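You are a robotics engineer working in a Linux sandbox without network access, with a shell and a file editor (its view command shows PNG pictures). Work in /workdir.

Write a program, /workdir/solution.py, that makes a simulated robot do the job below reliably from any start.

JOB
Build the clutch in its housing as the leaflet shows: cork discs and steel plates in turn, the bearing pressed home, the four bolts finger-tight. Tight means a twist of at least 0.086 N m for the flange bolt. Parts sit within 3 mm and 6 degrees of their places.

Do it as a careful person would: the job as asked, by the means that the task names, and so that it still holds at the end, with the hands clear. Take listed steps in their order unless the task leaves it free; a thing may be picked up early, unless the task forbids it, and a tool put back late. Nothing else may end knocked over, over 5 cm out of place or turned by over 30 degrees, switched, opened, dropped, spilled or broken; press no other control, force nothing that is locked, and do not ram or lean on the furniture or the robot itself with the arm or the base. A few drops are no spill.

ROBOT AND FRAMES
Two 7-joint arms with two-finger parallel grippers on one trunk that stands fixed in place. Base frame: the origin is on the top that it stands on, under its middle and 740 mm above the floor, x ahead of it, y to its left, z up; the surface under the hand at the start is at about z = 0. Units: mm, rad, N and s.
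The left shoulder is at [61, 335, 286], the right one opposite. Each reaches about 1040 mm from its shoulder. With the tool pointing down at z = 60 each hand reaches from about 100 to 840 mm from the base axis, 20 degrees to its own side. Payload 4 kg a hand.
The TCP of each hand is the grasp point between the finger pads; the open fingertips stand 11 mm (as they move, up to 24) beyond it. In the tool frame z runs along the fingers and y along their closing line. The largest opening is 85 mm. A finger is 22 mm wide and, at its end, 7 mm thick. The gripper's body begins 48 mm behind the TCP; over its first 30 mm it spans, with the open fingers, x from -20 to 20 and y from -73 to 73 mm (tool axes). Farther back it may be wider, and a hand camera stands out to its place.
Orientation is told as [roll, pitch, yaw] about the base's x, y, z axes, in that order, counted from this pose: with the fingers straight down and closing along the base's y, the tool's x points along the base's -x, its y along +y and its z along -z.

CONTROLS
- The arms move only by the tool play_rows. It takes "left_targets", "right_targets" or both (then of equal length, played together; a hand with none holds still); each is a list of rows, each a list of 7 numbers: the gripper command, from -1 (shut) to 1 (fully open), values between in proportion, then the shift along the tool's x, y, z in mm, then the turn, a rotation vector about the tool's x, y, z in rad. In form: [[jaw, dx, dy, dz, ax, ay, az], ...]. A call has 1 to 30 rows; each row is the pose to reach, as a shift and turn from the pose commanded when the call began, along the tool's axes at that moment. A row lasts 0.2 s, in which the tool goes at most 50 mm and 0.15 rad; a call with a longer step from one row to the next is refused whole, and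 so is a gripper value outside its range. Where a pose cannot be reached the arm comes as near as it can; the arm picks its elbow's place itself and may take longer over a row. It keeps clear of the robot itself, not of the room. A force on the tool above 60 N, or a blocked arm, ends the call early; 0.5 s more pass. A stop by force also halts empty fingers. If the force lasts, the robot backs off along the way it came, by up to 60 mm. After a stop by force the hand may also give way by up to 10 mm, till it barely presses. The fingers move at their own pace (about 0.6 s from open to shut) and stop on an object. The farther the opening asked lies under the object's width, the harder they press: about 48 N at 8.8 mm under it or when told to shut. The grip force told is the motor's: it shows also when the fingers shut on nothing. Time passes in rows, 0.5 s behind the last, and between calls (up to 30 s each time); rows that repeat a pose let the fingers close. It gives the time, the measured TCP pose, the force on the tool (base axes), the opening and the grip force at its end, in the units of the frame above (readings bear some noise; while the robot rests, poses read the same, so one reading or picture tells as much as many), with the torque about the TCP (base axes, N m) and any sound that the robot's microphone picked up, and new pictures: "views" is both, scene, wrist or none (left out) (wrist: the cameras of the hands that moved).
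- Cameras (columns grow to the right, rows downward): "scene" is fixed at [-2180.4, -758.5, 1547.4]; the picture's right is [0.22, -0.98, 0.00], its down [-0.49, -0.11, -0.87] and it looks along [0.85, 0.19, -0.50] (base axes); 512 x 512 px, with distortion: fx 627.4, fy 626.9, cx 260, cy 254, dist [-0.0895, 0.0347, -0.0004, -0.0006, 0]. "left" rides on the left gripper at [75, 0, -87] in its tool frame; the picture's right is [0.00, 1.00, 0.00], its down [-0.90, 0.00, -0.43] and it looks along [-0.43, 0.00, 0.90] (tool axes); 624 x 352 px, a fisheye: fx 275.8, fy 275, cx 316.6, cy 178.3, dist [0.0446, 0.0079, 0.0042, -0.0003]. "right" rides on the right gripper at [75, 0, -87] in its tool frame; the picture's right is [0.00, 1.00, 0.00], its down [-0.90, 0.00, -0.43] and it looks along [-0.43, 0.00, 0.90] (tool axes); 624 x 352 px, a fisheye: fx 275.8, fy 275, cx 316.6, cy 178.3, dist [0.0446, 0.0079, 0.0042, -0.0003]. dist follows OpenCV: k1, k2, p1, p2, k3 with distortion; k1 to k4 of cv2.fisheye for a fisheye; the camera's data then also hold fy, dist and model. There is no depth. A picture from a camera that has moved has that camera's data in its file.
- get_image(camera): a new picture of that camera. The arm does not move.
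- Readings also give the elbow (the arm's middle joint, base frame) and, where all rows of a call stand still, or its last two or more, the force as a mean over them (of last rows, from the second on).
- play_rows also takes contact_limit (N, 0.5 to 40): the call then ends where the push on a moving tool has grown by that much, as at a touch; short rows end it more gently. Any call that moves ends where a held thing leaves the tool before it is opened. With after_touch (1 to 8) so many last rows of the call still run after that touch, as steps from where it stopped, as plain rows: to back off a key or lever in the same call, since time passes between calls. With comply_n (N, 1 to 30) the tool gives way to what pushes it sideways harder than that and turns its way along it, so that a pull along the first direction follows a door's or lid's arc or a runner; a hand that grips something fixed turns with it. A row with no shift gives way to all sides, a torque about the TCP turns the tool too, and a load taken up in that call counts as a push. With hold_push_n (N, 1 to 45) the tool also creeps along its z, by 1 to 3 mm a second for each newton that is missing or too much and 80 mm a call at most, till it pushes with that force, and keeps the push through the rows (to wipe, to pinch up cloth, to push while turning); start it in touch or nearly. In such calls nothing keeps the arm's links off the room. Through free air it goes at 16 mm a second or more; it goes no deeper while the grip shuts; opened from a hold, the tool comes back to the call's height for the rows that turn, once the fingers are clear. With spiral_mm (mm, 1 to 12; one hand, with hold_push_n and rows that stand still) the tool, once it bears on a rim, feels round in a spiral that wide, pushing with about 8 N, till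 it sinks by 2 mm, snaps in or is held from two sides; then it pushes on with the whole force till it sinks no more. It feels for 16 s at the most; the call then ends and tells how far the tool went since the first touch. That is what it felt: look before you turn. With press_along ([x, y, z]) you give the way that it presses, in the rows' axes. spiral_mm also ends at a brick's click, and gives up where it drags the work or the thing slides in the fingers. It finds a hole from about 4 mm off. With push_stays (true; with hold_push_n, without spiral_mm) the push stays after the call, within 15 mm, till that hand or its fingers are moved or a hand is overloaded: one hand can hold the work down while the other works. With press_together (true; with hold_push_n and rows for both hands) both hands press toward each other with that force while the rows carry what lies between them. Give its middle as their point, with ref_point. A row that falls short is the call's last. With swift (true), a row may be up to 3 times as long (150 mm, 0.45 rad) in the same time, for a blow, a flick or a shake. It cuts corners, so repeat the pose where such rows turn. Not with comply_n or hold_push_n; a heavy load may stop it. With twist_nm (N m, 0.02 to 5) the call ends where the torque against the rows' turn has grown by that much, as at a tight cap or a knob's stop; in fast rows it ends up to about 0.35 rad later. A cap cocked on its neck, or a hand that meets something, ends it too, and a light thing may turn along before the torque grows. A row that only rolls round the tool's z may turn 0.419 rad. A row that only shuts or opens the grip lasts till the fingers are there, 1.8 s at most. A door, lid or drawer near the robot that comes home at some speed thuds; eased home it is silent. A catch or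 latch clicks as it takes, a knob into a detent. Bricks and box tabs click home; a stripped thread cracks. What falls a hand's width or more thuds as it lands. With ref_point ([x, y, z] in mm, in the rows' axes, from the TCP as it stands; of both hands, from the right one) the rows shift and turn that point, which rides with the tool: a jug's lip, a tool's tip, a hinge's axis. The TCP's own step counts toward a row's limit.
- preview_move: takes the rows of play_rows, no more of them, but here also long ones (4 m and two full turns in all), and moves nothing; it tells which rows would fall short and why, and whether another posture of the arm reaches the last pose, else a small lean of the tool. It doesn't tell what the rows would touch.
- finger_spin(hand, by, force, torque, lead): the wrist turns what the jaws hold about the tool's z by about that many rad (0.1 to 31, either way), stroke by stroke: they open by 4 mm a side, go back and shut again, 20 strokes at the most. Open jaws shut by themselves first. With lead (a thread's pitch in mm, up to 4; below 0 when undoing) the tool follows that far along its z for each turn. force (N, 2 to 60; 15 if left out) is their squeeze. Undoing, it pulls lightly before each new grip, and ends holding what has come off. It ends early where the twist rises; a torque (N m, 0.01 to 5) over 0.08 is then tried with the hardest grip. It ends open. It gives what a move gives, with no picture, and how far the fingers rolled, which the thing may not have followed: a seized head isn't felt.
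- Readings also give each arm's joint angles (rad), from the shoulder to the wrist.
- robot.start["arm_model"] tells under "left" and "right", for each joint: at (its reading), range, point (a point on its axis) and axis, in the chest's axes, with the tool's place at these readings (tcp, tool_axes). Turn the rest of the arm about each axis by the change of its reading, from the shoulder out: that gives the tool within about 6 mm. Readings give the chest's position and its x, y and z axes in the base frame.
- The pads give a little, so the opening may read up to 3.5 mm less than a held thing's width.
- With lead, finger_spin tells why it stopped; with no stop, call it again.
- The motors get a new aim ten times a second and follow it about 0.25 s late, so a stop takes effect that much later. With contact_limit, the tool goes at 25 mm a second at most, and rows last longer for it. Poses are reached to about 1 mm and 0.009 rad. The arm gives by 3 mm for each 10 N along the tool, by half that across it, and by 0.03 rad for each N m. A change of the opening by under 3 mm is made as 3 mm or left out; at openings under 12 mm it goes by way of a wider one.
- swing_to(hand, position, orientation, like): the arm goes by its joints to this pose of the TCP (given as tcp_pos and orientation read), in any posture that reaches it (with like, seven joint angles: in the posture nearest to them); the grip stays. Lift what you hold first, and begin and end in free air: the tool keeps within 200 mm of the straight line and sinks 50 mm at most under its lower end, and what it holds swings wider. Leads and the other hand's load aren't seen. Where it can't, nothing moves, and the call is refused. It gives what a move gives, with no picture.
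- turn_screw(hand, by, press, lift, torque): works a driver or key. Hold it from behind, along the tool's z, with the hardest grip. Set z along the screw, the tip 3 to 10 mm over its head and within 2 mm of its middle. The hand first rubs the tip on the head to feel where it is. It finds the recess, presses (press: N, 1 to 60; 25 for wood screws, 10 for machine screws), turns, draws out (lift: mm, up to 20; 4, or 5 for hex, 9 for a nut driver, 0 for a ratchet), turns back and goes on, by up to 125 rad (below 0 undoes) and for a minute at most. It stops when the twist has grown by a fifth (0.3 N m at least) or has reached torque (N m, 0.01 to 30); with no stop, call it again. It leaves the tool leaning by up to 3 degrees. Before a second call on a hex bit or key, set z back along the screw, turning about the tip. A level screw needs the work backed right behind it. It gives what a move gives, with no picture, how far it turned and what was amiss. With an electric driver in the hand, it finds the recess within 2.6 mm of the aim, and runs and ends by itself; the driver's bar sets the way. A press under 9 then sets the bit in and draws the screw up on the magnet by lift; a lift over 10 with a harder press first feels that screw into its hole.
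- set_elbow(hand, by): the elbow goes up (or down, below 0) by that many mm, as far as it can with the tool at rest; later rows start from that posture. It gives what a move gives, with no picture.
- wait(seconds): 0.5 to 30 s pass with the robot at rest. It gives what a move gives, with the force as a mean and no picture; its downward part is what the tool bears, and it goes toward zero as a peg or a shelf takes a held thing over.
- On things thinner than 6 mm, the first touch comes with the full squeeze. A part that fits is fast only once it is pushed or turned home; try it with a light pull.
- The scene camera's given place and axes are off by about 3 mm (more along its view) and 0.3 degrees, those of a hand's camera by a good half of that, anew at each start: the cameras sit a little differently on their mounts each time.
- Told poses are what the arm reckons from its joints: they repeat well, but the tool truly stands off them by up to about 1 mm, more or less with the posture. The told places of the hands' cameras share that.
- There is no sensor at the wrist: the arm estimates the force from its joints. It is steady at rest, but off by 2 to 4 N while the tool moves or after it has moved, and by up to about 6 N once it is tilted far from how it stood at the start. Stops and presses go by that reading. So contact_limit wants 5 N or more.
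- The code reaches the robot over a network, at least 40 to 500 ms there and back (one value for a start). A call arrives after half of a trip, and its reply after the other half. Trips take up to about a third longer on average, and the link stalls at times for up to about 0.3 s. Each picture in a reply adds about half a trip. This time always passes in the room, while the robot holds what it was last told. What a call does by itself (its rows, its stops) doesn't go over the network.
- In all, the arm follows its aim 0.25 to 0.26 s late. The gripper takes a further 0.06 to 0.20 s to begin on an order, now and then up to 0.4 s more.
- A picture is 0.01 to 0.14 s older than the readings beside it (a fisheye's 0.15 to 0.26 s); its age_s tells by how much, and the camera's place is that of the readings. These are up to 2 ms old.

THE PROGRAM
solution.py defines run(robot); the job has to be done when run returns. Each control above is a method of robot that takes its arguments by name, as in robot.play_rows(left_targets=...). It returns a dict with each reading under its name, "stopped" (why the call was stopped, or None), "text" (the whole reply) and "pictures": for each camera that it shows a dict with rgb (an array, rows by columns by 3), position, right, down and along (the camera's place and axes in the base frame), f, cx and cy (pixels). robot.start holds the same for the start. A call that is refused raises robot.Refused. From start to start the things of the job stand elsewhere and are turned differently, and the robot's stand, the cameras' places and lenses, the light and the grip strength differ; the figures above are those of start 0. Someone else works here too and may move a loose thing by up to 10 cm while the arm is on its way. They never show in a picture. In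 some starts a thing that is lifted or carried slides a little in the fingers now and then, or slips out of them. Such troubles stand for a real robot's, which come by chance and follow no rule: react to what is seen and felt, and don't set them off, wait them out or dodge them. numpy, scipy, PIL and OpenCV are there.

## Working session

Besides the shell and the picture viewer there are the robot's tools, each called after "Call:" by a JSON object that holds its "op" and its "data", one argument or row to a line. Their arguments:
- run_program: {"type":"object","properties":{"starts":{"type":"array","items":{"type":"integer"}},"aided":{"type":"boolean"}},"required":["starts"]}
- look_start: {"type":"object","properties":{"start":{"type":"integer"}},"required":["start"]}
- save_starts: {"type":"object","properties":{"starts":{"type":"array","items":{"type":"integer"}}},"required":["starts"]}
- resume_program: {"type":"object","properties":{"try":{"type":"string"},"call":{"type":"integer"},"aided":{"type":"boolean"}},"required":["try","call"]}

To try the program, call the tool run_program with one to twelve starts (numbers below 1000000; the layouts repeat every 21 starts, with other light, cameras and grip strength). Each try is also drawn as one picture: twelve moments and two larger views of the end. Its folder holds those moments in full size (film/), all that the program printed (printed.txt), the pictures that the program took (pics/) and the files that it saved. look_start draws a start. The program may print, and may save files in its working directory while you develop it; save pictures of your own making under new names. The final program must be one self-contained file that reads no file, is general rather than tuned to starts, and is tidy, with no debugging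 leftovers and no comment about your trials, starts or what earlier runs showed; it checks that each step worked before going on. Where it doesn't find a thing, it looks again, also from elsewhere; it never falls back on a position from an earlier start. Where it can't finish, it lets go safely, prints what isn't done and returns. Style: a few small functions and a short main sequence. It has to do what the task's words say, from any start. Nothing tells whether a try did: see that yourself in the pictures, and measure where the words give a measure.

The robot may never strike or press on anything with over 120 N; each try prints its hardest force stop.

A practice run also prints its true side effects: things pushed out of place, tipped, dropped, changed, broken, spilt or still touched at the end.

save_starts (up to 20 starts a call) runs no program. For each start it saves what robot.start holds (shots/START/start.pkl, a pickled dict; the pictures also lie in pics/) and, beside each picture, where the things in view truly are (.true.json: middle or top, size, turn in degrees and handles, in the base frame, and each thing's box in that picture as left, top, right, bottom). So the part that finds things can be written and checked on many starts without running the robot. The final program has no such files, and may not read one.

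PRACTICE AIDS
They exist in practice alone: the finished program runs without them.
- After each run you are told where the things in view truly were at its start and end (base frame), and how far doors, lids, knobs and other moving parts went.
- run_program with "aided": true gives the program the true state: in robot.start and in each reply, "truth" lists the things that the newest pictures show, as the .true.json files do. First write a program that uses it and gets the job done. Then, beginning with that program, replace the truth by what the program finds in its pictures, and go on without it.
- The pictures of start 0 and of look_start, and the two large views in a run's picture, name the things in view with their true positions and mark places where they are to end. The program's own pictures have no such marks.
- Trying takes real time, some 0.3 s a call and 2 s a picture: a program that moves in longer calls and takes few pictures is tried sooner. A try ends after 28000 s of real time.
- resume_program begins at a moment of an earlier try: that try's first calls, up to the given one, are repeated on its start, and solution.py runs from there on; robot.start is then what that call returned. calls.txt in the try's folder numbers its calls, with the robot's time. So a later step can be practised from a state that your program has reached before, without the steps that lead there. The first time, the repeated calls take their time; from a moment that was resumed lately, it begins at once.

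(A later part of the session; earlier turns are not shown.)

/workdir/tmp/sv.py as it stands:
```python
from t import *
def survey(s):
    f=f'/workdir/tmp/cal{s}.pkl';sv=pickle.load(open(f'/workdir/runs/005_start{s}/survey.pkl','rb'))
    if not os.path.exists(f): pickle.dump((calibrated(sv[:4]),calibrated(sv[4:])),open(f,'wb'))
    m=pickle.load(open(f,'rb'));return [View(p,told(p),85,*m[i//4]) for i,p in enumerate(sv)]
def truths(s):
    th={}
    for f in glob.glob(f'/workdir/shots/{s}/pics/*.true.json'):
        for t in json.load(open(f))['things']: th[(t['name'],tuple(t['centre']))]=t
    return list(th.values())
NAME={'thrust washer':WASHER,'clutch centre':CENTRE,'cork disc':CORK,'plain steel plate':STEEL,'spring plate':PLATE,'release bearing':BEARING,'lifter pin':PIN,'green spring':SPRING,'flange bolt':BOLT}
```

```bash
cd /workdir; cat src/e_arm.py src/f_bench.py
```

```text
# ---------------------------------------------------------------- the arms

SHOULDER = np.array([60.0, 330.0, 285.8])
UPPER_ARM, FOREARM, WRIST = 420.8, 314.3, 309.5
JOINT_LIMITS = np.array([2.95, 2.1, 2.95, 2.47, 2.95, 1.97, 2.85])
OPEN = 85.0


def balls(points, radius):
    return np.c_[points, np.full(len(points), radius)]


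def lowest(shape):
    return (shape[:, 2] - shape[:, 3]).min()


def strain(joints):
    """A cost that grows toward the joints' stops and as the arm stretches."""
    return 0.5 * ((joints / JOINT_LIMITS) ** 6).sum() + max(0, 1 - joints[3])


@cache
def hand_balls(opening):
    """Balls (x, y, z, radius) in the tool's frame that fill the fingers, the gripper and its camera."""
    end, knuckles = tip(opening), 62 + opening / 8
    fingers = [balls(block((-half, side * opening / 2, end - start), (half, side * (opening / 2 + thick), end - stop),
                           4.5 if stop < 40 else 12), 0.5 if stop < 40 else 3)
               for (half, thick, start, stop), side in product(FINGER, (-1, 1))]
    return np.vstack([*fingers, balls(block((-20, -knuckles, -95), (20, knuckles, -55), 18), 4),
                      balls(block((-45, -25, -125), (95, 25, -80), 18), 9),
                      balls(block((0, 0, -WRIST), (0, 0, -120), 30)[::4], 48)])


class Arm:
    """One arm with its gripper and camera."""

    def __init__(self, robot, side):
        self.robot, self.side, self.reply = robot, side, robot.start
        self.sign = 1 if side == 'left' else -1
        self.mirror = np.diag([1.0, self.sign, 1.0, 1.0])
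        self.rest = shift(60, self.sign * 660, 330) @ tool_axes(-self.sign * pi / 2)
        self.middle = self.posture(shift(380, self.sign * 330, 330) @ tool_axes(pi))
        self.asked = OPEN
        self.optics = None   # the camera's true mount, and the bench's colour in it
        self.load = None     # the thing in the fingers, in the tool's frame
        self.heard = ''

    def reading(self, name):
        return np.array(self.reply[f'{self.side}_{name}'], float)

    @property
    def pose(self):
        roll, pitch, yaw = self.reading('orientation')
        return shift(*self.reading('tcp_pos')) @ turn(z=yaw) @ turn(y=pitch) @ turn(x=roll) @ DOWN

    @property
    def joints(self):
        return self.reading('joint angles')

    @property
    def opening(self):
        return float(self.reading('grip_width'))

    @property
    def resting(self):
        return gap(self.pose[:3, 3], self.rest[:3, 3]) < 20

    def links(self, joints):
        """The frames of the elbow, the wrist and the tool at these joint angles."""
        elbow = shift(*SHOULDER) @ turn(z=-joints[0]) @ turn(y=joints[1]) @ turn(z=joints[2]) @ shift(z=UPPER_ARM)
        wrist = elbow @ turn(y=joints[3]) @ shift(z=FOREARM)
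        tool = wrist @ turn(z=joints[4]) @ turn(y=joints[5]) @ turn(z=joints[6] - pi) @ shift(z=WRIST)
        return self.mirror @ np.array([elbow, wrist, tool]) @ self.mirror

    def posture(self, tool, like=None):
        """Joint angles for a tool pose, the elbow up, or near to given angles; None if out of reach."""
        tool = self.mirror @ tool @ self.mirror
        wrist = tool[:3, 3] - WRIST * tool[:3, 2] - SHOULDER
        bend = np.arccos(np.clip((wrist @ wrist - UPPER_ARM ** 2 - FOREARM ** 2) / (2 * UPPER_ARM * FOREARM), -1, 1))
        rise = np.arccos(unit(wrist)[2]) - np.arctan2(FOREARM * sin(bend), UPPER_ARM + FOREARM * cos(bend))
        bearing = np.arctan2(wrist[1], wrist[0])
        hand = turn(y=-rise - bend) @ turn(z=-bearing) @ tool @ turn(z=pi)
        angles = np.array([-bearing, rise, 0, bend, np.arctan2(hand[1, 2], hand[0, 2]),
                           np.arccos(min(hand[2, 2], 1)), np.arctan2(hand[2, 1], -hand[2, 0])])
        flipped = np.r_[angles[:4], wrapped(angles[4] + pi), -angles[5], wrapped(angles[6] + pi)]
        options = [q for q in (angles, flipped) if (abs(q) < JOINT_LIMITS).all() and min(bend, angles[5]) > 0.3
                   and (like is None or abs(q - like).max() < 1.2)]
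        return min(options, key=lambda q: abs(q[4]), default=None)

    def shape(self, tool, joints=None, opening=None):
        """Balls that fill the hand at this pose, what it holds, and the forearm at these joint angles."""
        parts = [hand_balls(round(self.opening if opening is None else opening))]
        if self.load:
            parts.append(balls(self.load.body[::3], 1.5))
        shape = np.vstack(parts)
        shape[:, :3] = moved(tool, shape[:, :3])
        return shape if joints is None else np.vstack([shape, self.forearm(joints)])

    def forearm(self, joints):
        return balls(np.linspace(*self.links(joints)[:2, :3, 3], 7), 55)

    def raised(self, tool, height):
        """The tool pose, lifted until no part of the hand or its load is under that height."""
        return shift(z=max(0, height - lowest(self.shape(tool)))) @ tool

    def call(self, control, **arguments):
        """Runs a control; tells whether nothing stopped it."""
        self.reply = control(**arguments)
        self.heard += ''.join(row for row in self.reply['text'].splitlines() if 'heard' in row)
        return not self.reply['stopped']

    def play(self, poses, **options):
        """Plays tool poses that are given in the tool's own frame."""
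        jaw = float(np.clip(2 * self.asked / OPEN - 1, -1, 1))
        rows = [[jaw, *pose[:3, 3].tolist(), *rotvec(pose).tolist()] for pose in poses]
        return self.call(self.robot.play_rows, **{f'{self.side}_targets': rows}, **options)

    def move(self, target, pace=45.0, **options):
        """Goes straight to the target by pace mm a row; tells whether nothing stopped it."""
        start = self.pose
        step = step_between(start, target)
        if norm(step[:3]) < 0.2 and norm(step[3:]) < 0.004:
            return True
        poses = straight(start, target, max(pace, norm(step[:3]) / 28), 0.13)
        return self.play([inv(start) @ pose for pose in poses + poses[-1:]], **options)

    def reach(self, target, pace=45.0, within=2.5):
        """Goes straight to the target, and corrects until the readings say that it is there."""
        for _ in range(4):
            if not self.move(target, pace):
                raise Trouble(f"the {self.side} arm was stopped: {self.reply['stopped']}")
            miss = step_between(self.pose, target)
            miss = max(norm(miss[:3]), 50 * norm(miss[3:]))
            if miss < within:
                return
        if miss > 2.5:
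            raise Trouble(f'the {self.side} arm fell short')

    def swing(self, joints, target=None, splits=3):
        """Goes by the joints, in halves where the whole way bends too far."""
        target = self.links(joints)[2] if target is None else target
        angles = Rotation.from_matrix((target @ DOWN)[:3, :3]).as_euler('xyz')
        try:
            if not self.call(self.robot.swing_to, hand=self.side, position=target[:3, 3].tolist(),
                             orientation=angles.tolist(), like=joints.tolist()):
                raise Trouble(f"the {self.side} arm was stopped: {self.reply['stopped']}")
        except self.robot.Refused as refusal:
            if not splits:
                raise Trouble(f'the {self.side} arm found no way: {refusal}')
            self.swing((self.joints + joints) / 2, None, splits - 1)
            self.swing(joints, target, splits - 1)

    def grip(self, opening):
        opening = min(opening, OPEN)
        if opening != self.asked:
            self.asked = opening
            self.play([np.eye(4)] * 2)

    def picture(self):
        return self.robot.get_image(camera=self.side)['pictures'][self.side]

    def look(self):
        return View(self.picture(), self.pose, self.opening, *self.optics)


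# ---------------------------------------------------------------- the bench

CELLS = lattice(np.arange(-120, 820, CELL), np.arange(-1020, 860, CELL), [0])[:, :, 0]
# The lines along which the cameras sweep the bench, as (x, z): at first, and where that did not do.
SWEEPS = ([(300, 370)], [(210, 300), (430, 310)])
# How a close look is taken, by preference: the tool's pitch and the camera's distance.
LOOKS = ((-0.25, 180), (-0.25, 220), (-0.75, 190), (0.15, 190), (-1.1, 200), (0.5, 200))
HEADROOM = 76   # over the housing and whatever lies on the bench


class Bench:
    """What is known of the bench, and how the arms move and look about over it."""

    def __init__(self, robot):
        self.arms = [Arm(robot, 'left'), Arm(robot, 'right')]
        self.leaflet, self.leaflet_half = shift(500), 1000
        self.housing, self.built, self.loose = None, [], {}
        self.views, self.leads, self.put_aside, self.top = [], {}, [], None
        self.chance = np.random.default_rng(0)

    @property
    def things(self):
        """The housing, what is built into it, and the large loose parts whose places are known."""
        return [thing for thing in (self.housing, *self.built, *self.loose.values()) if thing]

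    def room(self, points, arm):
        """How far the points are from the bench, the wall, the leaflet and the robot's columns."""
        x, y, z = points.T
        behind, aside, _ = moved(inv(self.leaflet), points).T
        leaflet = np.max([0.485 * z - 0.875 * behind, abs(aside) - self.leaflet_half, z - 295], 0) - 8
        ahead = x - np.clip(x, 35, SHOULDER[0])
        own = np.maximum(np.hypot(ahead, y - arm.sign * SHOULDER[1]) - 54, z - 340)
        other = np.hypot(ahead, y + arm.sign * SHOULDER[1]) - 58
        foot = np.maximum(np.hypot(x, y) - 55, z - 100)
        bracket = np.max([abs(x) - 79, abs(y) - 32, abs(z - 102) - 24], 0)
        return np.min([z + 0.6, 780 - x, leaflet, own, other, foot, bracket, np.hypot(x + 0.19 * z, y) - 36], 0)

    def is_clear(self, shape, arm, things):
        points, radii = shape[:, :3], shape[:, 3]
        low = shape[points[:, 2] - radii < 115]
        return (self.room(points, arm) > radii).all() and all(
            (thing.distance(low[:, :3]) > low[:, 3]).all() for thing in things)

    def can_be(self, arm, tool, like=None, opening=None):
        """Whether the arm reaches this pose, clear of everything."""
        joints = arm.posture(tool, like)
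        return joints is not None and self.is_clear(arm.shape(tool, joints, opening), arm, self.things)

    def can_swing(self, arm, start, end):
        shapes = (arm.shape(arm.links(joints)[2], joints) for joints in np.linspace(start, end, 14)[1:-1])
        return all(lowest(shape) > 112 and self.is_clear(shape, arm, []) for shape in shapes)

    def over(self, arm, tool):
        """The pose over this one from which the arm swings clear to its middle posture, or None."""
        goal = arm.posture(tool)
        for height in (130, 210, 310) if goal is not None else ():
            above = arm.raised(tool, height)
            joints = arm.posture(above, goal)
            if joints is not None and self.can_swing(arm, arm.middle, joints):
                return above, joints
        return None

    def travel(self, arm, target, within=2.5):
        """Takes the tool up, across and down to the target, the other arm being out of the way."""
        for other in self.arms:
            if other is not arm and not other.resting:
                self.cross(other, other.rest)
        self.cross(arm, target)
        arm.reach(target, within=within)

    def cross(self, arm, target):
        """Takes the tool over the target: straight if that is near and clear, else by the joints."""
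        for height in (HEADROOM, 130):
            start, end = arm.raised(arm.pose, height), arm.raised(target, height)
            if all(self.can_be(arm, pose, arm.joints) for pose in straight(start, end, 20, 0.2)):
                arm.reach(start)
                return arm.reach(end)
        leaving, arriving = self.over(arm, arm.pose), self.over(arm, target)
        if not arriving:
            raise Trouble(f'the {arm.side} arm has no clear way')
        arm.move(leaving[0] if leaving else arm.raised(arm.pose, 210))
        if not self.can_swing(arm, arm.joints, arriving[1]):
            arm.swing(arm.middle)
        arm.swing(arriving[1], arriving[0])

    def effort(self, arm, joints):
        """A cost of getting the arm to these joint angles, with a little chance so that tries differ."""
        return strain(joints) + 0.2 * abs(joints - arm.joints).max() + 0.3 * arm.resting + 0.1 * self.chance.random()

    def survey(self, sweep):
        """Looks over the whole bench with both cameras."""
        self.views, self.leads = [], {}
        for arm in self.arms:
            arm.grip(OPEN)
            axes, shots = tool_axes(arm.sign * pi / 2, -0.2), []
            for (x, z), y in product(sweep, np.linspace(-70, 680, 6) if arm.sign > 0 else np.linspace(-30, -780, 6)):
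                tool = shift(*(x, y, z) - (axes @ MOUNT)[:3, 3]) @ axes
                if self.can_be(arm, tool):
                    self.travel(arm, tool)
                    shots.append((arm.picture(), arm.pose))
            arm.optics = arm.optics or calibrated([picture for picture, _ in shots])
            self.views += [View(picture, tool, OPEN, *arm.optics) for picture, tool in shots]
        if self.top is None:
            self.top, self.leaflet, self.leaflet_half = bench_and_leaflet(self.views, CELLS)
            self.top &= self.room(CELLS.reshape(-1, 3) + 30 * UP, self.arms[0]).reshape(self.top.shape) > 0

    def can_see(self, arm, tool, point):
        sight = np.linspace(point + 10 * UP, (tool @ MOUNT)[:3, 3], 16)
        return (self.room(sight, arm).min() > 5 and lowest(arm.shape(tool)) > HEADROOM
                and self.can_be(arm, tool) and self.over(arm, tool))

    def look_at(self, point, sides=(120, 0, 120)):
        """Close views of the point from places well apart, each about so far to one side of it."""
        point, options, views = np.r_[point[:2], max(point[2], 14)], [], []
        for arm in self.arms:
            arm.grip(OPEN)
            for (rank, (pitch, distance)), yaw, side in product(enumerate(LOOKS), around(16), (-120, -60, 0, 60, 120)):
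                axes = tool_axes(yaw, pitch)
                tool = shift(*point - moved(axes @ MOUNT, (side, -35, distance))) @ axes
                joints = arm.posture(tool)
                if joints is not None:
                    options.append((0.4 * rank, gap((tool @ MOUNT)[:3, 3], point), arm, tool, joints))
        for side in sides:
            options.sort(key=lambda option: option[0] + abs(option[1] - side) / 80 + self.effort(option[2], option[4]))
            for _, _, arm, tool, _ in options:
                if all(gap((tool @ MOUNT)[:3, 3], view.eye) > 100 for view in views) and self.can_see(arm, tool, point):
                    self.travel(arm, tool)
                    views.append(arm.look())
                    break
        if len(views) < 2:
            raise Trouble('no camera gets near enough')
        return views

    def locate_housing(self):
        for _, point in spots(HOUSING, self.views, CELLS, [8]):
            if self.on_top(point):
                housing = measure(HOUSING, point, [view for view in self.views if gap(view.eye, point) < 260], [])
                views = self.look_at(housing.middle)
                housing = fit(housing, views, [], (3, 3, 0.3, FIXED, FIXED, 0.05))
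                if convincing(housing, views, []):
                    return housing
        raise Trouble('the housing was not found')

    def on_top(self, point):
        row, column = np.clip(np.rint((point - CELLS[0, 0])[:2] / CELL), 0, np.array(self.top.shape) - 1).astype(int)
        return self.top[row, column]

    def likely_places(self, kind):
        """Where the last survey shows something like this kind of part."""
        if kind not in self.leads:
            points = [point for _, point in spots(kind, self.views, CELLS, [kind.face[2] + 4, kind.face[2] + 12])]
            self.leads[kind] = [point for point in points if self.on_top(point) and all(
                thing.kind is kind or gap(point, thing.middle) > min(thing.kind.radius, 70) for thing in self.things)][:6]
        return self.leads[kind]

    def recognise(self, kind, point, views, reach=130):
        """The loose part of this kind that the views show near the point, or None."""
        others = [thing for thing in self.things if thing is not self.loose.get(kind)]
        steps = np.arange(-reach - kind.radius, reach + kind.radius, CELL)
        cells = lattice(point[0] + steps, point[1] + steps, [0])[:, :, 0]
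        found = spots(kind, views, cells, kind.face[2] + np.arange(-4, 21, 4))
        for _, spot in sorted(found[:4], key=lambda found: gap(found[1], point) / 200 - found[0]):
            if gap(spot, point) < reach and self.on_top(spot) and all(gap(spot, thing.middle) > 45 for thing in others):
                thing = measure(kind, spot, views, others)
                if convincing(thing, views, others):
                    return thing
        return None

    def find(self, kind):
        """A loose part of this kind, measured from near by; and the views that show it."""
        for sweep in (*SWEEPS, None):
            leads = self.likely_places(kind)
            while leads:
                point = leads.pop(0)
                views = self.look_at(point)
                thing = self.recognise(kind, point, views)
                if thing and gap(thing.middle, point) > 35:
                    views = self.look_at(thing.middle)
                    thing = self.recognise(kind, thing.middle, views)
                if thing:
                    return thing, views
            if sweep:
                self.survey(sweep)
        raise Trouble(f'the {kind.name} was not found')

    def free_spots(self, radius):
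        """Bare places on the bench with room round them, those that both arms reach well first."""
        taken = sum(view.read(view.colours, CELLS) > 0 for view in self.views) > 1
        room = CELL * cv2.distanceTransform((self.top & ~taken).astype(np.uint8), cv2.DIST_L2, 5)
        for point, size in self.put_aside:
            room = np.minimum(room, gap(CELLS, point) - size)
        bases = np.array([gap(CELLS, SHOULDER * (1, arm.sign, 1)) for arm in self.arms])
        cost = ((280 - bases.min(0)).clip(0) + 0.3 * (bases.max(0) - 650).clip(0) + (bases.min(0) - 520).clip(0)
                + 3 * (radius + 60 - room).clip(0) + 1e4 * (room < radius + 25))
        found = []
        while len(found) < 6 and cost.min() < 1e4:
            found.append(CELLS.reshape(-1, 3)[cost.argmin()])
            cost[gap(CELLS, found[-1]) < 150] = 1e4
        return found
```

```bash
cd /workdir; cat src/g_plan.py src/h_job.py; cat harness.py; cat solution.py; cat tmp/pl.py
```

```text
# ---------------------------------------------------------------- choosing a grasp

RELEASE = 6   # by how much the fingers open to let go


@dataclass
class Grasp:
    tool: np.ndarray   # in the part's frame
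    width: float
    cost: float


@dataclass
class Plan:
    cost: float
    arm: Arm
    grasp: Grasp
    opening: float     # of the fingers as they come down round the part
    start: np.ndarray  # the part's pose, turned as it is taken
    end: np.ndarray    # its pose when it is let go


@cache
def grasps(kind):
    """The ways in which the pads can hold a part without the hand touching it elsewhere."""
    found = []
    for (frame, width, depth, cost), pitch, offset, share in product(
            kind.grips, radians(range(-165, 181, 15)), (0, 4, -4, 8.5, -8.5), (1, 0.7)):
        tool = frame @ turn(y=-pitch) @ DOWN @ shift(-offset, 0, share * depth - tip(width))
        hand = hand_balls(round(width))
        if (kind.distance(moved(tool, hand[:, :3])) - hand[:, 3]).min() > -1.2:
            found.append(Grasp(tool, width, cost + 0.03 * abs(offset) + 0.5 * (1 - share)))
    return found


def awkwardness(tool):
    """A cost of leaning the tool, the more with its camera underneath."""
    return 0.6 * np.arccos(np.clip(-tool[..., 2, 2], -1, 1)) + np.maximum(0, -tool[..., 2, 0])


def by_ease(bench, arm, poses, grasp):
    """Those poses of the part at which the arm can hold it so, as (cost, pose), the easiest first."""
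    options = []
    for pose in poses:
        tool = pose @ grasp.tool
        joints = arm.posture(tool) if tool[2, 2] < 0.05 else None
        if joints is not None:
            options.append((awkwardness(tool) + bench.effort(arm, joints), pose))
    return sorted(options, key=lambda option: option[0])


def best_start(bench, arm, thing, grasp, heights):
    """The cheapest way of getting the fingers round the thing: cost, its pose as turned, and their opening."""
    others = [other for other in bench.things if other is not thing]
    turns = [thing.pose @ turn(z=angle) for angle in around(thing.kind.folds or 16)]
    found = []
    for cost, pose in by_ease(bench, arm, turns, grasp):
        tool = pose @ grasp.tool
        for extra, opening in ((0, grasp.width + 12), (0.25, grasp.width + 7)):
            if found and cost + extra > min(found)[0]:
                continue
            shape = np.vstack([arm.shape(tool, arm.posture(tool), width) for width in (grasp.width, opening)])
            low = shape[shape[:, 2] < 28]
            fingers = arm.shape(tool, None, opening)[:, :3]
            if (bench.is_clear(shape, arm, others) and (heights(low[:, :3]) < low[:, 2] - low[:, 3] + 0.8).all()
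                    and all(thing.distance(fingers + lift * UP).min() > 0.5 for lift in (0, 4, 8, 14))
                    and bench.over(arm, tool)):
                found.append((cost + extra, len(found), pose, opening))
    return min(found, default=None)


def best_end(bench, arm, thing, grasp, goals, lifts):
    """The cheapest of the goals, raised by the least of the lifts at which the fingers have room to open."""
    others = [other for other in bench.things if other is not thing]

    def has_room(tool):
        joints = arm.posture(tool)
        return joints is not None and all(bench.is_clear(arm.shape(tool, joints, width), arm, others)
                                          for width in (grasp.width + RELEASE, grasp.width))

    found = []
    for cost, goal in by_ease(bench, arm, goals, grasp):
        if (not found or cost < min(found)[0]) and has_room(shift(z=lifts[-1]) @ goal @ grasp.tool):
            lift = next(lift for lift in lifts if has_room(shift(z=lift) @ goal @ grasp.tool))
            if bench.over(arm, shift(z=lift) @ goal @ grasp.tool):
                found.append((cost + 0.03 * lift, len(found), shift(z=lift) @ goal))
    return min(found, default=None)


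def plan_move(bench, thing, views, goals, lifts):
    """The cheapest arm and grasp that take the thing to one of the goals, or None."""
    heights, best = clutter(views, thing), None
    turns = np.array([thing.pose @ turn(z=angle) for angle in around(thing.kind.folds or 16)])
    bounds = [(grasp.cost + awkwardness(turns @ grasp.tool).min() + awkwardness(np.array(goals) @ grasp.tool).min(), grasp)
              for grasp in grasps(thing.kind)]
    for (bound, grasp), arm in product(sorted(bounds, key=lambda item: item[0]), bench.arms):
        if best and bound + 0.5 > best.cost:
            break
        start = best_start(bench, arm, thing, grasp, heights)
        end = start and best_end(bench, arm, thing, grasp, goals, lifts)
        if end and (not best or grasp.cost + start[0] + end[0] < best.cost):
            best = Plan(grasp.cost + start[0] + end[0], arm, grasp, start[3], start[2], end[2])
    return best


# ---------------------------------------------------------------- the job

@dataclass
class Step:
    """A step of the leaflet. Heights are those of the part's underside."""
    kind: Kind
    level: float     # where it ends
    mouth: float     # where it first meets what guides it down
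    highest: float   # from where it slides home by itself
    at: tuple = (0, 0)


STEPS = [Step(WASHER, 34, 62, 42), Step(CENTRE, 38, 62, 41),
         *[Step(STEEL if k % 2 else CORK, 41.5 + 2.5 * k + 0.5 * (k % 2), 68, 77) for k in range(7)],
         Step(PLATE, 59.5, 92, 87), Step(BEARING, 71.5, 77.5, 75), Step(PIN, 72.5, 80.5, 77.5),
         *[Step(SPRING, 67.5, 92, 86, at) for at in POSTS], *[Step(BOLT, 84, 92, 87, at) for at in POSTS]]
BOLT_TIGHT = 78
TRIES = 6


def seat(bench, step):
    """The pose in which the step's part ends: the cork discs follow the housing, the others the centre."""
    base = next((thing for thing in bench.built if thing.kind is CENTRE and step.kind is not CORK), bench.housing)
    return shift(z=bench.housing.pose[2, 3] + step.level - base.pose[2, 3]) @ base.pose @ shift(*step.at)


def clutch_as_seen(bench, views, kind, held=()):
    """The motion from where the clutch is reckoned to be to where the views show it; its centre has some play."""
    change, _ = fit_together([bench.housing, *bench.built], views, held, (1.5, 1.5, 0.7, 0.002, 0.002, 0.01))
    housing, *built = [Thing(thing.kind, change @ thing.pose) for thing in (bench.housing, *bench.built)]
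    inner = [thing for thing in built if thing.kind not in (WASHER, CORK, STEEL)]
    if inner and kind is not CORK:
        others = [housing, *held, *(thing for thing in built if thing not in inner)]
        change = fit_together(inner, views, others, (0.4, 0.4, 0.1, FIXED, FIXED, 0.03))[0] @ change
    return change


def is_held(arm, grasp):
    return abs(arm.opening + 1 - grasp.width) < 4


def pick_up(bench, thing, plan):
    arm, kind = plan.arm, thing.kind
    others = [other for other in bench.things if other is not thing]
    arm.grip(plan.opening)
    bench.travel(arm, shift(z=28) @ plan.start @ plan.grasp.tool)
    view = arm.look()
    seen = fit(thing, [view], others, (1.5, 1.5, 0.2, FIXED, FIXED, 0.05), (3, 2, 1.5, 1.5))
    if seen.score < 0.3 or likeness(seen, [view], others) < 0.35:
        raise Trouble(f'the {kind.name} is no longer there')
    pose = seen.pose @ inv(thing.pose) @ plan.start
    tool = pose @ plan.grasp.tool
    arm.reach(shift(z=18) @ tool, 10, within=0.4)
    arm.move(tool, 5, contact_limit=15)
    if arm.pose[2, 3] > tool[2, 3] + 1.5:
        raise Trouble(f'the fingers met something beside the {kind.name}')
    miss = inv(tool) @ arm.pose
    arm.grip(0)
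    if not is_held(arm, plan.grasp):
        arm.grip(plan.opening)
        raise Trouble(f'the fingers missed the {kind.name}')
    arm.load = Thing(kind, shift(-miss[0, 3], 0, -miss[2, 3]) @ inv(plan.grasp.tool))
    bench.loose.pop(kind, None)
    arm.reach(shift(z=30) @ tool, 10)


def look_at_load(arm, grasp):
    """A view from the arm, with the pose of its load measured anew."""
    if not is_held(arm, grasp):
        raise Trouble(f'the {arm.load.kind.name} slipped out')
    view = arm.look()
    give = (0.7, 0.3, 0.7, 0.02, 0.1, 0.03) if arm.load.kind.small else (2, 2, 2, 0.08, 0.08, 0.08)
    arm.load = fit(arm.load, [view.from_tool()], [], give)
    return view


def let_go(arm, width):
    arm.grip(width + RELEASE)
    arm.load = None
    arm.move(shift(z=35) @ arm.pose, 12)


def put_in(bench, step, plan):
    """Lines the held part up over its seat, lowers it in and lets it go."""
    arm, end = plan.arm, plan.end
    above = max(step.mouth - end[2, 3], 0)
    bench.travel(arm, shift(z=above + 15) @ end @ inv(arm.load.pose))
    for _ in range(3):
        for height in (above + 5, above + 2.5):
            view = look_at_load(arm, plan.grasp)
            end = clutch_as_seen(bench, [view], step.kind, [Thing(step.kind, arm.pose @ arm.load.pose)]) @ plan.end
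            arm.reach(shift(z=height) @ end @ inv(arm.load.pose), 6, within=0.25)
        arm.move(end @ inv(arm.load.pose), 4, contact_limit=18)
        if (arm.pose @ arm.load.pose)[2, 3] > step.highest + 1:
            arm.play([np.eye(4)] * 3, hold_push_n=10, spiral_mm=2.5, press_along=(-arm.pose[2, :3]).tolist())
        if (arm.pose @ arm.load.pose)[2, 3] < step.highest + 1:
            return let_go(arm, plan.grasp.width)
        arm.move(shift(z=10) @ arm.pose, 6)
    raise Trouble(f'the {step.kind.name} does not go in')


def put_down(bench, plan, pose):
    """Stands the held part on the bench."""
    arm = plan.arm
    bench.travel(arm, shift(z=20) @ pose @ inv(arm.load.pose))
    look_at_load(arm, plan.grasp)
    arm.reach(shift(z=8) @ pose @ inv(arm.load.pose), 8, within=0.5)
    arm.move(pose @ inv(arm.load.pose), 3, contact_limit=10)
    thing = Thing(arm.load.kind, pose)
    let_go(arm, plan.grasp.width)
    bench.likely_places(thing.kind).insert(0, thing.middle)
    bench.put_aside.append((thing.middle, thing.kind.radius))
    if not thing.kind.small:
        bench.loose[thing.kind] = thing


def set_aside(bench, thing, views):
    """Moves the thing to a bare place, upright if the grasp allows that, else lying."""
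    kind = thing.kind
    for rest, spot in product(radians(kind.leans[:2]), bench.free_spots(kind.radius)):
        turns = [leaning(toward, rest) @ turn(z=angle) for toward in around(12)
                 for angle in (around(kind.folds or 8) if rest else [0])]
        plan = plan_move(bench, thing, views, [kind.resting(axes, spot) for axes in turns], (-0.5, 3, 6, 9) if rest or not kind.small else (-0.5,))
        if plan:
            pick_up(bench, thing, plan)
            return put_down(bench, plan, plan.end)
    raise Trouble(f'no grasp was found for the {kind.name}')


def rider(bench, ring, views):
    """A small part that lies on the ring or close by it on its rest, or None."""
    for kind in (PIN, BEARING, SPRING, BOLT):
        thing = bench.recognise(kind, ring.middle, views, 70)
        if thing and thing.body[:, 2].min() > 7 and ring.distance(thing.body).min() < 5:
            return thing
    return None


def is_home(bench, step, pose):
    """Whether the part lies at its seat."""
    views = bench.look_at(moved(pose, (0, 0, step.kind.height)), (60, 60))
    there = Thing(step.kind, clutch_as_seen(bench, views, step.kind, [Thing(step.kind, pose)]) @ pose)
    seen = fit(there, views, bench.things, (0.5, 0.5, 2, 0.02, 0.02, 0.04), (3, 2, 1.5, 1.5))
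    if not convincing(seen, views, bench.things) or abs(seen.pose[2, 3] - there.pose[2, 3]) > 2:
        return False
    bench.built.append(Thing(step.kind, pose @ turn(z=rotvec(inv(there.pose) @ seen.pose)[2] * (step.kind is CENTRE))))
    return True


def build_in(bench, step):
    """Finds the step's part and puts it in; tells whether it then lies at its seat."""
    kind = step.kind
    thing, views = bench.find(kind)
    bench.likely_places(kind).insert(0, thing.middle)
    if kind in bench.loose:
        bench.loose[kind] = thing
    obstacle = rider(bench, thing, views) if kind in (CORK, STEEL) else None
    if obstacle:
        set_aside(bench, obstacle, views)
        return False
    goals = [seat(bench, step) @ turn(z=angle) for angle in around(kind.folds if kind.folds > 2 else 16)]
    plan = plan_move(bench, thing, views, goals, np.arange(-0.5, step.highest - step.level, 1.0))
    if not plan:
        set_aside(bench, thing, views)
        return False
    pick_up(bench, thing, plan)
    bench.likely_places(kind).pop(0)
    put_in(bench, step, plan)
    return is_home(bench, step, seat(bench, step))


def over_top(bench, thing, height, opening):
    """An arm and the pose in which its fingertips point down at that height over the thing's underside."""
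    options = []
    for arm, yaw in product(bench.arms, around(16, np.arctan2(*bench.housing.pose[1::-1, 0]))):
        tool = shift(*moved(thing.pose, (0, 0, height + tip(opening)))) @ tool_axes(yaw)
        if bench.can_be(arm, tool, None, opening) and bench.over(arm, tool):
            options.append((bench.effort(arm, arm.posture(tool)) + abs(arm.posture(tool)[6]), arm, tool))
    if not options:
        raise Trouble(f'no hand gets over the {thing.kind.name}')
    return min(options, key=lambda option: option[0])[1:]


def come_down_on(bench, thing, height, opening):
    """Brings the fingertips down to that height over the thing's underside, lined up on it."""
    arm, tool = over_top(bench, thing, height, opening)
    arm.grip(opening)
    bench.travel(arm, shift(z=20) @ tool)
    tool = clutch_as_seen(bench, [arm.look()], thing.kind) @ tool
    arm.reach(shift(z=10) @ tool, 8, within=0.3)
    arm.move(tool, 4, contact_limit=15)
    return arm


def press_home(bench, bearing):
    """Pushes the bearing with the shut fingertips until it snaps in."""
    arm = come_down_on(bench, bearing, BEARING.height + 2, 0)
    for force in (30, 45, 45):
        if not any('snap' in other.heard for other in bench.arms):
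            arm.play([np.eye(4)] * 15, hold_push_n=force)
    if not any('snap' in other.heard for other in bench.arms):
        arm.play([shift(z=depth) for depth in (1, 2, 3, 3, 3)])
    arm.move(shift(z=45) @ arm.pose, 12)
    if not any('snap' in other.heard for other in bench.arms):
        raise Trouble('the bearing did not snap home')
    return True


def tighten(bench, bolt):
    """Spins the bolt down until the fingers can turn it no farther with well over the twist that is asked."""
    arm = come_down_on(bench, bolt, 17.8, 21)
    top, tight = arm.pose[2, 3], False
    for _ in range(10):
        near = top - arm.pose[2, 3] > bolt.pose[2, 3] - BOLT_TIGHT - 1.5
        arm.call(arm.robot.finger_spin, hand=arm.side, by=6 if near else 15, lead=1.0, torque=0.17)
        tight = 'torque asked' in arm.reply['text'] and abs(arm.reply['fingers rolled']) < 0.15
        if tight:
            break
    bolt.pose = shift(z=arm.pose[2, 3] - top) @ bolt.pose
    arm.asked = arm.opening
    arm.move(shift(z=35) @ arm.pose, 12)
    if not tight or bolt.pose[2, 3] > BOLT_TIGHT + 2:
        raise Trouble('the bolt is not tight')
    bolt.pose[2, 3] = BOLT_TIGHT
    return True


def prepare(bench):
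    """Learns where the large things are, and lifts the spring plate off whatever it lies on."""
    plate, views = bench.find(PLATE)
    bench.loose[PLATE] = plate
    bench.likely_places(PLATE).insert(0, plate.middle)
    if CENTRE not in bench.loose:
        bench.loose[CENTRE] = bench.find(CENTRE)[0]
        bench.likely_places(CENTRE).insert(0, bench.loose[CENTRE].middle)
    if plate.middle[2] > PLATE.height / 2 + 2:
        set_aside(bench, plate, views)
    return True


def free_hands(bench):
    """Puts down whatever a hand still holds, and lifts the hands off the work."""
    for arm in bench.arms:
        if arm.load and arm.opening > 4:
            kind = arm.load.kind
            axes = shift(*-(arm.pose @ arm.load.pose)[:3, 3]) @ arm.pose @ arm.load.pose
            raise Trouble('held')
        arm.load = None
        arm.move(arm.raised(arm.pose, HEADROOM), 15)


def persist(action, bench, *arguments):
    """Tries an action until it has worked."""
    for _ in range(TRIES):
        try:
            if action(bench, *arguments):
                return
        except (Trouble, bench.arms[0].robot.Refused) as trouble:
            print(f'Trying again: {trouble}')
            free_hands(bench)
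    raise Trouble('too many tries failed')


def run(robot):
    bench, todo = Bench(robot), list(STEPS)
    try:
        bench.survey(SWEEPS[0])
        bench.housing = bench.locate_housing()
        persist(prepare, bench)
        while todo:
            if todo[0].kind is BEARING:
                bench.survey(SWEEPS[0])
            persist(build_in, bench, todo[0])
            if todo[0].kind in (BEARING, BOLT):
                persist(press_home if todo[0].kind is BEARING else tighten, bench, bench.built[-1])
            todo.pop(0)
        print('The clutch is built.')
    except Trouble as trouble:
        print(f"Stopped: {trouble}. Not done: {', '.join(step.kind.name for step in todo)}.")
"""Development harness: logs what main.py does (not part of the final program)."""
import sys,pickle,time,traceback
sys.path.insert(0,'/workdir')
import numpy as np
np.set_printoptions(precision=2,suppress=True,linewidth=200)
import main as M
LOG=open('log.txt','a',buffering=1)
S={'n':0,'robot':None,'clock':0,'truth':None}
def log(*a): print(f"[{S['clock']:.0f}]",*a,file=LOG)
def desc(t):
    if t is None: return 'None'
    T=t.pose;return f'{t.kind.name} {t.middle.round(1)} lean {np.degrees(M.lean(T)):.1f} yaw {np.degrees(np.arctan2(T[1,0],T[0,0])):.1f} s{t.score:.2f}'
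def install(robot):
    S['robot']=robot
    call=M.Arm.call
    def call2(self,control,**a):
        r=call(self,control,**a);S['clock']=self.reply['clock']
        odd=[l[:200] for l in self.reply['text'].split('\n') if 'heard' in l or 'out of reach' in l or 'short' in l or 'spiral' in l or 'first touch' in l]
        if self.reply['stopped'] or odd: log('   !',self.side,self.reply['stopped'],odd,'p',self.reading('tcp_pos'),'F',self.reading('force'),'w',self.opening)
        return r
    M.Arm.call=call2
    def picture(self):
        r=self.robot.get_image(camera=self.side);p=r['pictures'][self.side];S['n']+=1;p['n']=S['n'];S['truth']=r.get('truth')
        q={k:v for k,v in p.items() if k!='rgb'}
        import cv2
        q['png']=cv2.imencode('.png',np.asarray(p['rgb']))[1]
        pickle.dump(dict(pic=q,tool=self.pose,opening=self.opening,optics=self.optics,side=self.side,truth=r.get('truth'),joints=self.joints),open(f"v{S['n']:03d}.pkl",'wb'))
        remember();return p
    M.Arm.picture=picture
def true_near(t):
    best=None
    for x in S['truth'] or []:
        if t.kind.name.split()[-1] in x['name'] and (t.kind.name!='spring' or 'plate' not in x['name']) and (t.kind.name[:5]!='steel' or 'steel' in x['name']) and (t.kind.name!='spring plate' or 'spring' in x['name']):
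            d=np.linalg.norm(np.array(x['centre'])-t.middle)
            if best is None or d<best[0]: best=d,x
    return f"TRUE {best[1]['centre']} yaw {best[1].get('yaw')} tilt {best[1].get('tilt')}" if best else ''
def guarded(f):
    def g(robot):
        install(robot)
        try: f(robot)
        except Exception: log(traceback.format_exc());print('CRASH',traceback.format_exc()[-300:])
    return g
ALL={}
def remember():
    for x in S['truth'] or []:
        for k in [k for k in ALL if k[0]==x['name'] and np.linalg.norm(np.array(k[1])-x['centre'])<6]: del ALL[k]
        ALL[(x['name'],tuple(x['centre']))]=x
import sys;sys.path.insert(0,'/workdir')
from harness import *
from main import *
NAME={'thrust washer':WASHER,'clutch centre':CENTRE,'cork disc':CORK,'plain steel plate':STEEL,'spring plate':PLATE,'release bearing':BEARING,'lifter pin':PIN,'green spring':SPRING,'flange bolt':BOLT}
@guarded
def run(robot):
    b=Bench(robot);b.survey(SWEEPS[0]);log('leaflet',b.leaflet[:2,3],b.leaflet_half)
    b.housing=b.locate_housing();log(desc(b.housing))
    todo=[(NAME[n],np.array(c)) for n,c in ALL if n in NAME and b.on_top(np.array(c))]
    for _,p in spots(BOLT,b.views,CELLS,[15])[:14]:
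        if b.on_top(p) and all(gap(p,c)>(30 if k is WASHER else 12) for k,c in todo) and sum(k is BOLT for k,c in todo)<4: todo.append((BOLT,p))
    todo.sort(key=lambda t:t[1][1]);out=[];corks=0
    for kind,p in todo:
        corks+=kind is CORK
        if kind is CORK and corks>1: continue
        try:
            v=b.look_at(np.r_[p[:2],14]);log(kind.name,p,[x.picture['n'] for x in v])
            out.append((kind.name,p,[x.picture['n'] for x in v]))
        except Trouble as e: log('TROUBLE',kind.name,p,e)
        pickle.dump((out,list(ALL.values())),open('looks.pkl','wb'))
from v import *
from multiprocessing import Pool
only=sys.argv[1].split(',') if len(sys.argv)>1 and sys.argv[1] else None
def tdesc(T): return f"tilt{np.degrees(np.arccos(-T[2,2])):.0f}{'u' if T[2,0]<-.1 else ''}"
def one(R):
    b,looks,tr=world(R);out=[];res=[r for r in pickle.load(open('ev.pkl','rb')) if r[1]==R];cnt={}
    for name,_,ns,m,T,p in res:
        k=KIND[name]
        if only and not any(o==name.split()[-1] or o==name for o in only): continue
        if m is None: continue
        pose=m[0]
        if k is PIN and T and T['tilt']==0: pose=shift(*Thing(k,pose).middle[:2],T['centre'][2]-9)
        t=Thing(k,pose);i=[j for j,s in enumerate(STEPS) if s.kind is k];i=i[cnt.get(k,0)%len(i)];cnt[k]=cnt.get(k,0)+1
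        b.built=[]
        for s in STEPS[:i]: b.built.append(Thing(s.kind,seat(b,s)@shift(z=-6*(s.kind is BOLT))))
        st=STEPS[i];vs=[V(R,n) for n in ns];t0=time.process_time()
        goals=[seat(b,st)@turn(z=a) for a in around(k.folds if k.folds>2 else 16)]
        pl=plan_move(b,t,vs,goals,np.arange(-.5,st.highest-st.level,1.));dt=time.process_time()-t0
        out.append((name,f"{R[9:]} {t.middle.round()} l{np.degrees(lean(t.pose)):.0f} "+(f"{pl.arm.side[0]} w{pl.grasp.width} o{pl.opening} {tdesc(pl.start@pl.grasp.tool)}>{tdesc(pl.end@pl.grasp.tool)} z{pl.end[2,3]:.1f} c{pl.cost:.1f}" if pl else 'NONE')+f' {dt:.1f}s',pl.cost if pl else 99))
    return out
if __name__=='__main__':
    print({k.name:len(grasps(k)) for k in KIND.values()})
    res=sum(Pool(2).map(one,RUNS),[])
    for name in KIND:
        rs=sorted([r for r in res if r[0]==name],key=lambda r:r[2])
        if rs:
            print('==',name,len(rs),'none',sum(r[2]==99 for r in rs))
            for r in rs[:1]+rs[len(rs)//2:][:1]+rs[-3-sum(r[2]==99 for r in rs):][:9]: print('  ',r[1])
```

```bash
cd /workdir; cat tmp/v.py tmp/t.py tmp/ev.py tmp/fake.py; ls tmp; nproc; ps aux | head -20
```

```text
from sv import *
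def V(run,n):
    d=pickle.load(open(f'/workdir/runs/{run}/v{n:03d}.pkl','rb'));p=dict(d['pic']);p['rgb']=cv2.imdecode(p['png'],1)
    op=d['optics']
    if op is None:
        for f in sorted(glob.glob(f'/workdir/runs/{run}/v*.pkl'))[::-1]:
            e=pickle.load(open(f,'rb'))
            if e['side']==d['side'] and e['optics'] is not None: op=e['optics'];break
    v=View(p,d['tool'],d['opening'],*op);v.truth=d['truth'];v.side=d['side'];v.joints=d['joints'];v.optics=op;return v
RUNS=['016_start20']+[f'017_start{s}' for s in (0,1,3,4,5,7,9,11,14,16,17,18)]
KIND={k.name:k for k in NAME.values()}
class NoRobot:
    start=pickle.load(open('/workdir/shots/0/start.pkl','rb'))
def world(R):
    b=Bench(NoRobot());b.views=[V(R,i) for i in range(1,13)];f=f'/workdir/tmp/w_{R}.pkl'
    if not os.path.exists(f):
        top,l,h=bench_and_leaflet(b.views,CELLS);b.leaflet,b.leaflet_half=l,h;top&=b.room(CELLS.reshape(-1,3)+30*UP,b.arms[0]).reshape(top.shape)>0
        b.top=top;b.look_at=lambda p:[V(R,13),V(R,14)];H=b.locate_housing();pickle.dump((top,l,h,H.pose),open(f,'wb'))
    b.top,b.leaflet,b.leaflet_half,H=pickle.load(open(f,'rb'));b.housing=Thing(HOUSING,H)
    looks,tr=pickle.load(open(f'/workdir/runs/{R}/looks.pkl','rb'));return b,looks,tr
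def nearest_true(tr,kind,p):
    c=[t for t in tr if NAME.get(t['name']) is kind and gap(t['centre'],p)<25]
    return min(c,key=lambda t:gap(t['centre'],p)) if c else None
import sys;sys.path.insert(0,'/workdir')
from main import *
import pickle,glob,os,json,time
np.set_printoptions(precision=2,suppress=True,linewidth=200)
def L(d,k): return pickle.load(open(f'{d}/{k}.pkl','rb'))['pic']
def told(p):
    T=np.eye(4);T[:3]=np.array([p[k] for k in ('right','down','along','position')]).T;T[:3,:3]=Rotation.from_matrix(T[:3,:3]).as_matrix();return T@inv(MOUNT)
def save(n,im): cv2.imwrite(n,np.ascontiguousarray(np.clip(im,0,255).astype('u1')[...,::-1]))
def grid(ims,n):
    ims=list(ims)
    while len(ims)%n: ims.append(np.zeros_like(ims[0]))
    return np.vstack([np.hstack(ims[i:i+n]) for i in range(0,len(ims),n)])
PAL=np.array([(50,50,80),(255,255,255),(0,0,0),(200,100,100),(150,110,50),(255,255,0),(0,255,0),(255,0,0),(0,200,255),(120,0,120)],'f4')
def show(v,at,things=(),half=100,size=400,text='',others=(),img=None):
    o=v.project(np.array(at,float));s=size/2/half
    M=np.array([[-s,0,size/2+s*o[0]],[0,-s,size/2+s*o[1]]])
    im=np.clip(cv2.warpAffine(v.rgb if img is None else img,M,(size,size),flags=cv2.INTER_CUBIC),0,255).astype('u1')
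    for t in things:
        for u in v.project(v.edges_of(t,[*things,*others])[:,:3])@M[:,:2].T+M[:,2]:
            cv2.circle(im,(int(u[0]*8),int(u[1]*8)),7,(255,0,0),-1,cv2.LINE_AA,3)
    for i,x in enumerate(text.split('\n')): cv2.putText(im,x,(3,14+15*i),0,.45,(255,255,0),1,cv2.LINE_AA)
    return im
def desc(t):
    T=t.pose;return f'{t.kind.name} {t.middle.round(1)} lean {np.degrees(lean(T)):.1f} yaw {np.degrees(np.arctan2(T[1,0],T[0,0])):.1f} s{t.score:.2f}'
from v import *
from multiprocessing import Pool
only=sys.argv[1].split(',') if len(sys.argv)>1 and sys.argv[1] else None
def one(R):
    b,looks,tr=world(R);out=[]
    for name,p,ns in looks:
        k=KIND[name]
        if only and not any(o==name.split()[-1] or o==name for o in only): continue
        vs=[V(R,n) for n in ns];t0=time.process_time();t=b.recognise(k,np.array(p,float),vs,40);T=nearest_true(tr,k,p)
        if t is None: out.append((name,R,ns,None,T,p));continue
        out.append((name,R,ns,(t.pose,t.score,likeness(t,vs,b.things),time.process_time()-t0),T,p))
    return out
if __name__=='__main__':
    res=sum(Pool(2).map(one,RUNS),[]);pickle.dump(res,open('ev.pkl' if not only else 'ev1.pkl','wb'))
    for name,k in KIND.items():
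        rs=[r for r in res if r[0]==name];E=[]
        if not rs: continue
        for _,R,ns,m,T,p in rs:
            if m is None: print('   MISS',name,R,ns,p,T and T['tilt']);continue
            t=Thing(k,m[0],m[1])
            if T is None: print('   no truth',R,ns,desc(t));continue
            e=t.middle-T['centre'];tl=np.degrees(lean(t.pose));dt=min(abs(tl-T['tilt']),abs(180-tl-T['tilt'])) if k is SPRING else abs(tl-T['tilt'])
            E.append([*abs(e),dt,m[1],m[2],m[3]])
            if abs(e).max()>1.9 or dt>4: print('   OFF',R,ns,desc(t),T['centre'],T['tilt'])
        E=np.array(E);print(name,len(E),'of',len(rs),'mean',E.mean(0),'min',E.min(0)[4:6])
# kinematic stand-in for the robot, to catch plain errors offline
from sv import *
class Fake:
    class Refused(Exception): pass
    def __init__(s,start):
        s.start=pickle.load(open(f'/workdir/shots/{start}/start.pkl','rb'));s.st=dict(s.start);s.arm={k:Arm(s,k) for k in('left','right')};s.n=0
    def set(s,side,T,q):
        s.st=dict(s.st);s.st[side+'_tcp_pos']=T[:3,3];s.st[side+'_orientation']=Rotation.from_matrix((T@DOWN)[:3,:3]).as_euler('xyz');s.st[side+'_joint angles']=q;s.st['stopped']=None;s.st['text']='';s.arm[side].reply=s.st;s.n+=1;return s.st
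    def play_rows(s,left_targets=None,right_targets=None,**k):
        side='left' if left_targets else 'right';rows=left_targets or right_targets;a=s.arm[side];r=rows[-1];assert len(rows)<=30
        T=a.pose@shift(*r[1:4])@turn(*r[4:]);q=a.posture(T,a.joints)
        if q is None: q=a.joints
        s.st=dict(s.st);s.st[side+'_grip_width']=(r[0]+1)*42.5;s.st['clock']+=.2*len(rows)+.7;return s.set(side,T,q)
    def swing_to(s,hand,position,orientation,like):
        T=shift(*position);T[:3,:3]=Rotation.from_euler('xyz',orientation).as_matrix();s.st['clock']+=3;return s.set(hand,T@DOWN,np.array(like))
if __name__=='__main__':
  for st in range(0,11):
    r=Fake(st);b=Bench(r);vs=survey(st);Arm.picture=lambda a:vs[0].picture
    for a in b.arms: a.optics=(MOUNT,vs[0].bench)
    b.top,b.leaflet,b.leaflet_half=bench_and_leaflet(vs,CELLS);b.top&=b.room(CELLS.reshape(-1,3)+30*UP,b.arms[0]).reshape(b.top.shape)>0;l=b.leaflet;b.leaflet=shift(500);h=b.leaflet_half;b.leaflet_half=1000
    b.survey(SWEEPS[0]);print(st,len(b.views),r.n,r.st['clock'],end=' ');b.leaflet,b.leaflet_half=l,h;b.survey(SWEEPS[1]);print(len(b.views));b.views=vs
    t0=time.time();c0=r.st['clock'];n=0
    for k in (HOUSING,PLATE,CORK,STEEL,PIN,SPRING,BOLT):
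        for p in b.likely_places(k)[:4]:
            try: v=b.look_at(p);n+=1
            except Trouble as e: print(k.name,p,e)
    print(n,(r.st['clock']-c0)/n,(time.time()-t0)/n)
__pycache__
a.png
a.py
b.png
b.py
bolts.pkl
c.py
cal0.pkl
cal1.pkl
cal10.pkl
cal2.pkl
cal3.pkl
cal4.pkl
cal5.pkl
cal6.pkl
cal7.pkl
cal8.pkl
cal9.pkl
dims.py
ev.pkl
ev.py
ev1.pkl
fake.py
m0.png
m1.png
m2.png
m3.png
meas.py
mont.py
mounts0.pkl
mounts1.pkl
mounts10.pkl
mounts2.pkl
mounts3.pkl
mounts4.pkl
mounts5.pkl
mounts6.pkl
mounts7.pkl
mounts8.pkl
mounts9.pkl
pl.py
sheet.py
sv.py
t.py
v.py
w_016_start20.pkl
w_017_start0.pkl
w_017_start1.pkl
w_017_start11.pkl
w_017_start14.pkl
w_017_start16.pkl
w_017_start17.pkl
w_017_start18.pkl
w_017_start3.pkl
w_017_start4.pkl
w_017_start5.pkl
w_017_start7.pkl
w_017_start9.pkl
2
USER       PID %CPU %MEM    VSZ   RSS TTY      STAT START   TIME COMMAND
root         1  0.3  0.3  65488 13200 ?        S<Ll 10:40   0:40 /process_api --firecracker-init --addr 0.0.0.0:2024 --max-ws-buffer-size 32768 --block-local-connections --log-vsock-port 5002 --control-vsock-port 5001 --listen-vsock-port 2024 --tcp-readiness-only --auth-required
root         2  0.0  0.0      0     0 ?        S    10:40   0:00 [kthreadd]
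root         3  0.0  0.0      0     0 ?        S    10:40   0:00 [pool_workqueue_release]
root         4  0.0  0.0      0     0 ?        I<   10:40   0:00 [kworker/R-rcu_gp]
root         5  0.0  0.0      0     0 ?        I<   10:40   0:00 [kworker/R-sync_wq]
root         6  0.0  0.0      0     0 ?        I<   10:40   0:00 [kworker/R-kvfree_rcu_reclaim]
root         7  0.0  0.0      0     0 ?        I<   10:40   0:00 [kworker/R-slub_flushwq]
root         8  0.0  0.0      0     0 ?        I<   10:40   0:00 [kworker/R-netns]
root        10  0.0  0.0      0     0 ?        I<   10:40   0:00 [kworker/0:0H-kblockd]
root        13  0.0  0.0      0     0 ?        I<   10:40   0:00 [kworker/R-mm_percpu_wq]
root        14  0.0  0.0      0     0 ?        S    10:40   0:00 [ksoftirqd/0]
root        15  0.0  0.0      0     0 ?        I    10:40   0:00 [rcu_preempt]
root        16  0.0  0.0      0     0 ?        S    10:40   0:00 [rcu_exp_par_gp_kthread_worker/0]
root        17  0.0  0.0      0     0 ?        S    10:40   0:00 [rcu_exp_gp_kthread_worker]
root        18  0.0  0.0      0     0 ?        S    10:40   0:00 [migration/0]
root        19  0.0  0.0      0     0 ?        I<   10:40   0:00 [kworker/R-vmap_drain]
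root        20  0.0  0.0      0     0 ?        I<   10:40   0:00 [kworker/R-vmap_drain_helpers]
root        21  0.0  0.0      0     0 ?        S    10:40   0:00 [cpuhp/0]
root        22  0.0  0.0      0     0 ?        S    10:40   0:00 [cpuhp/1]
```

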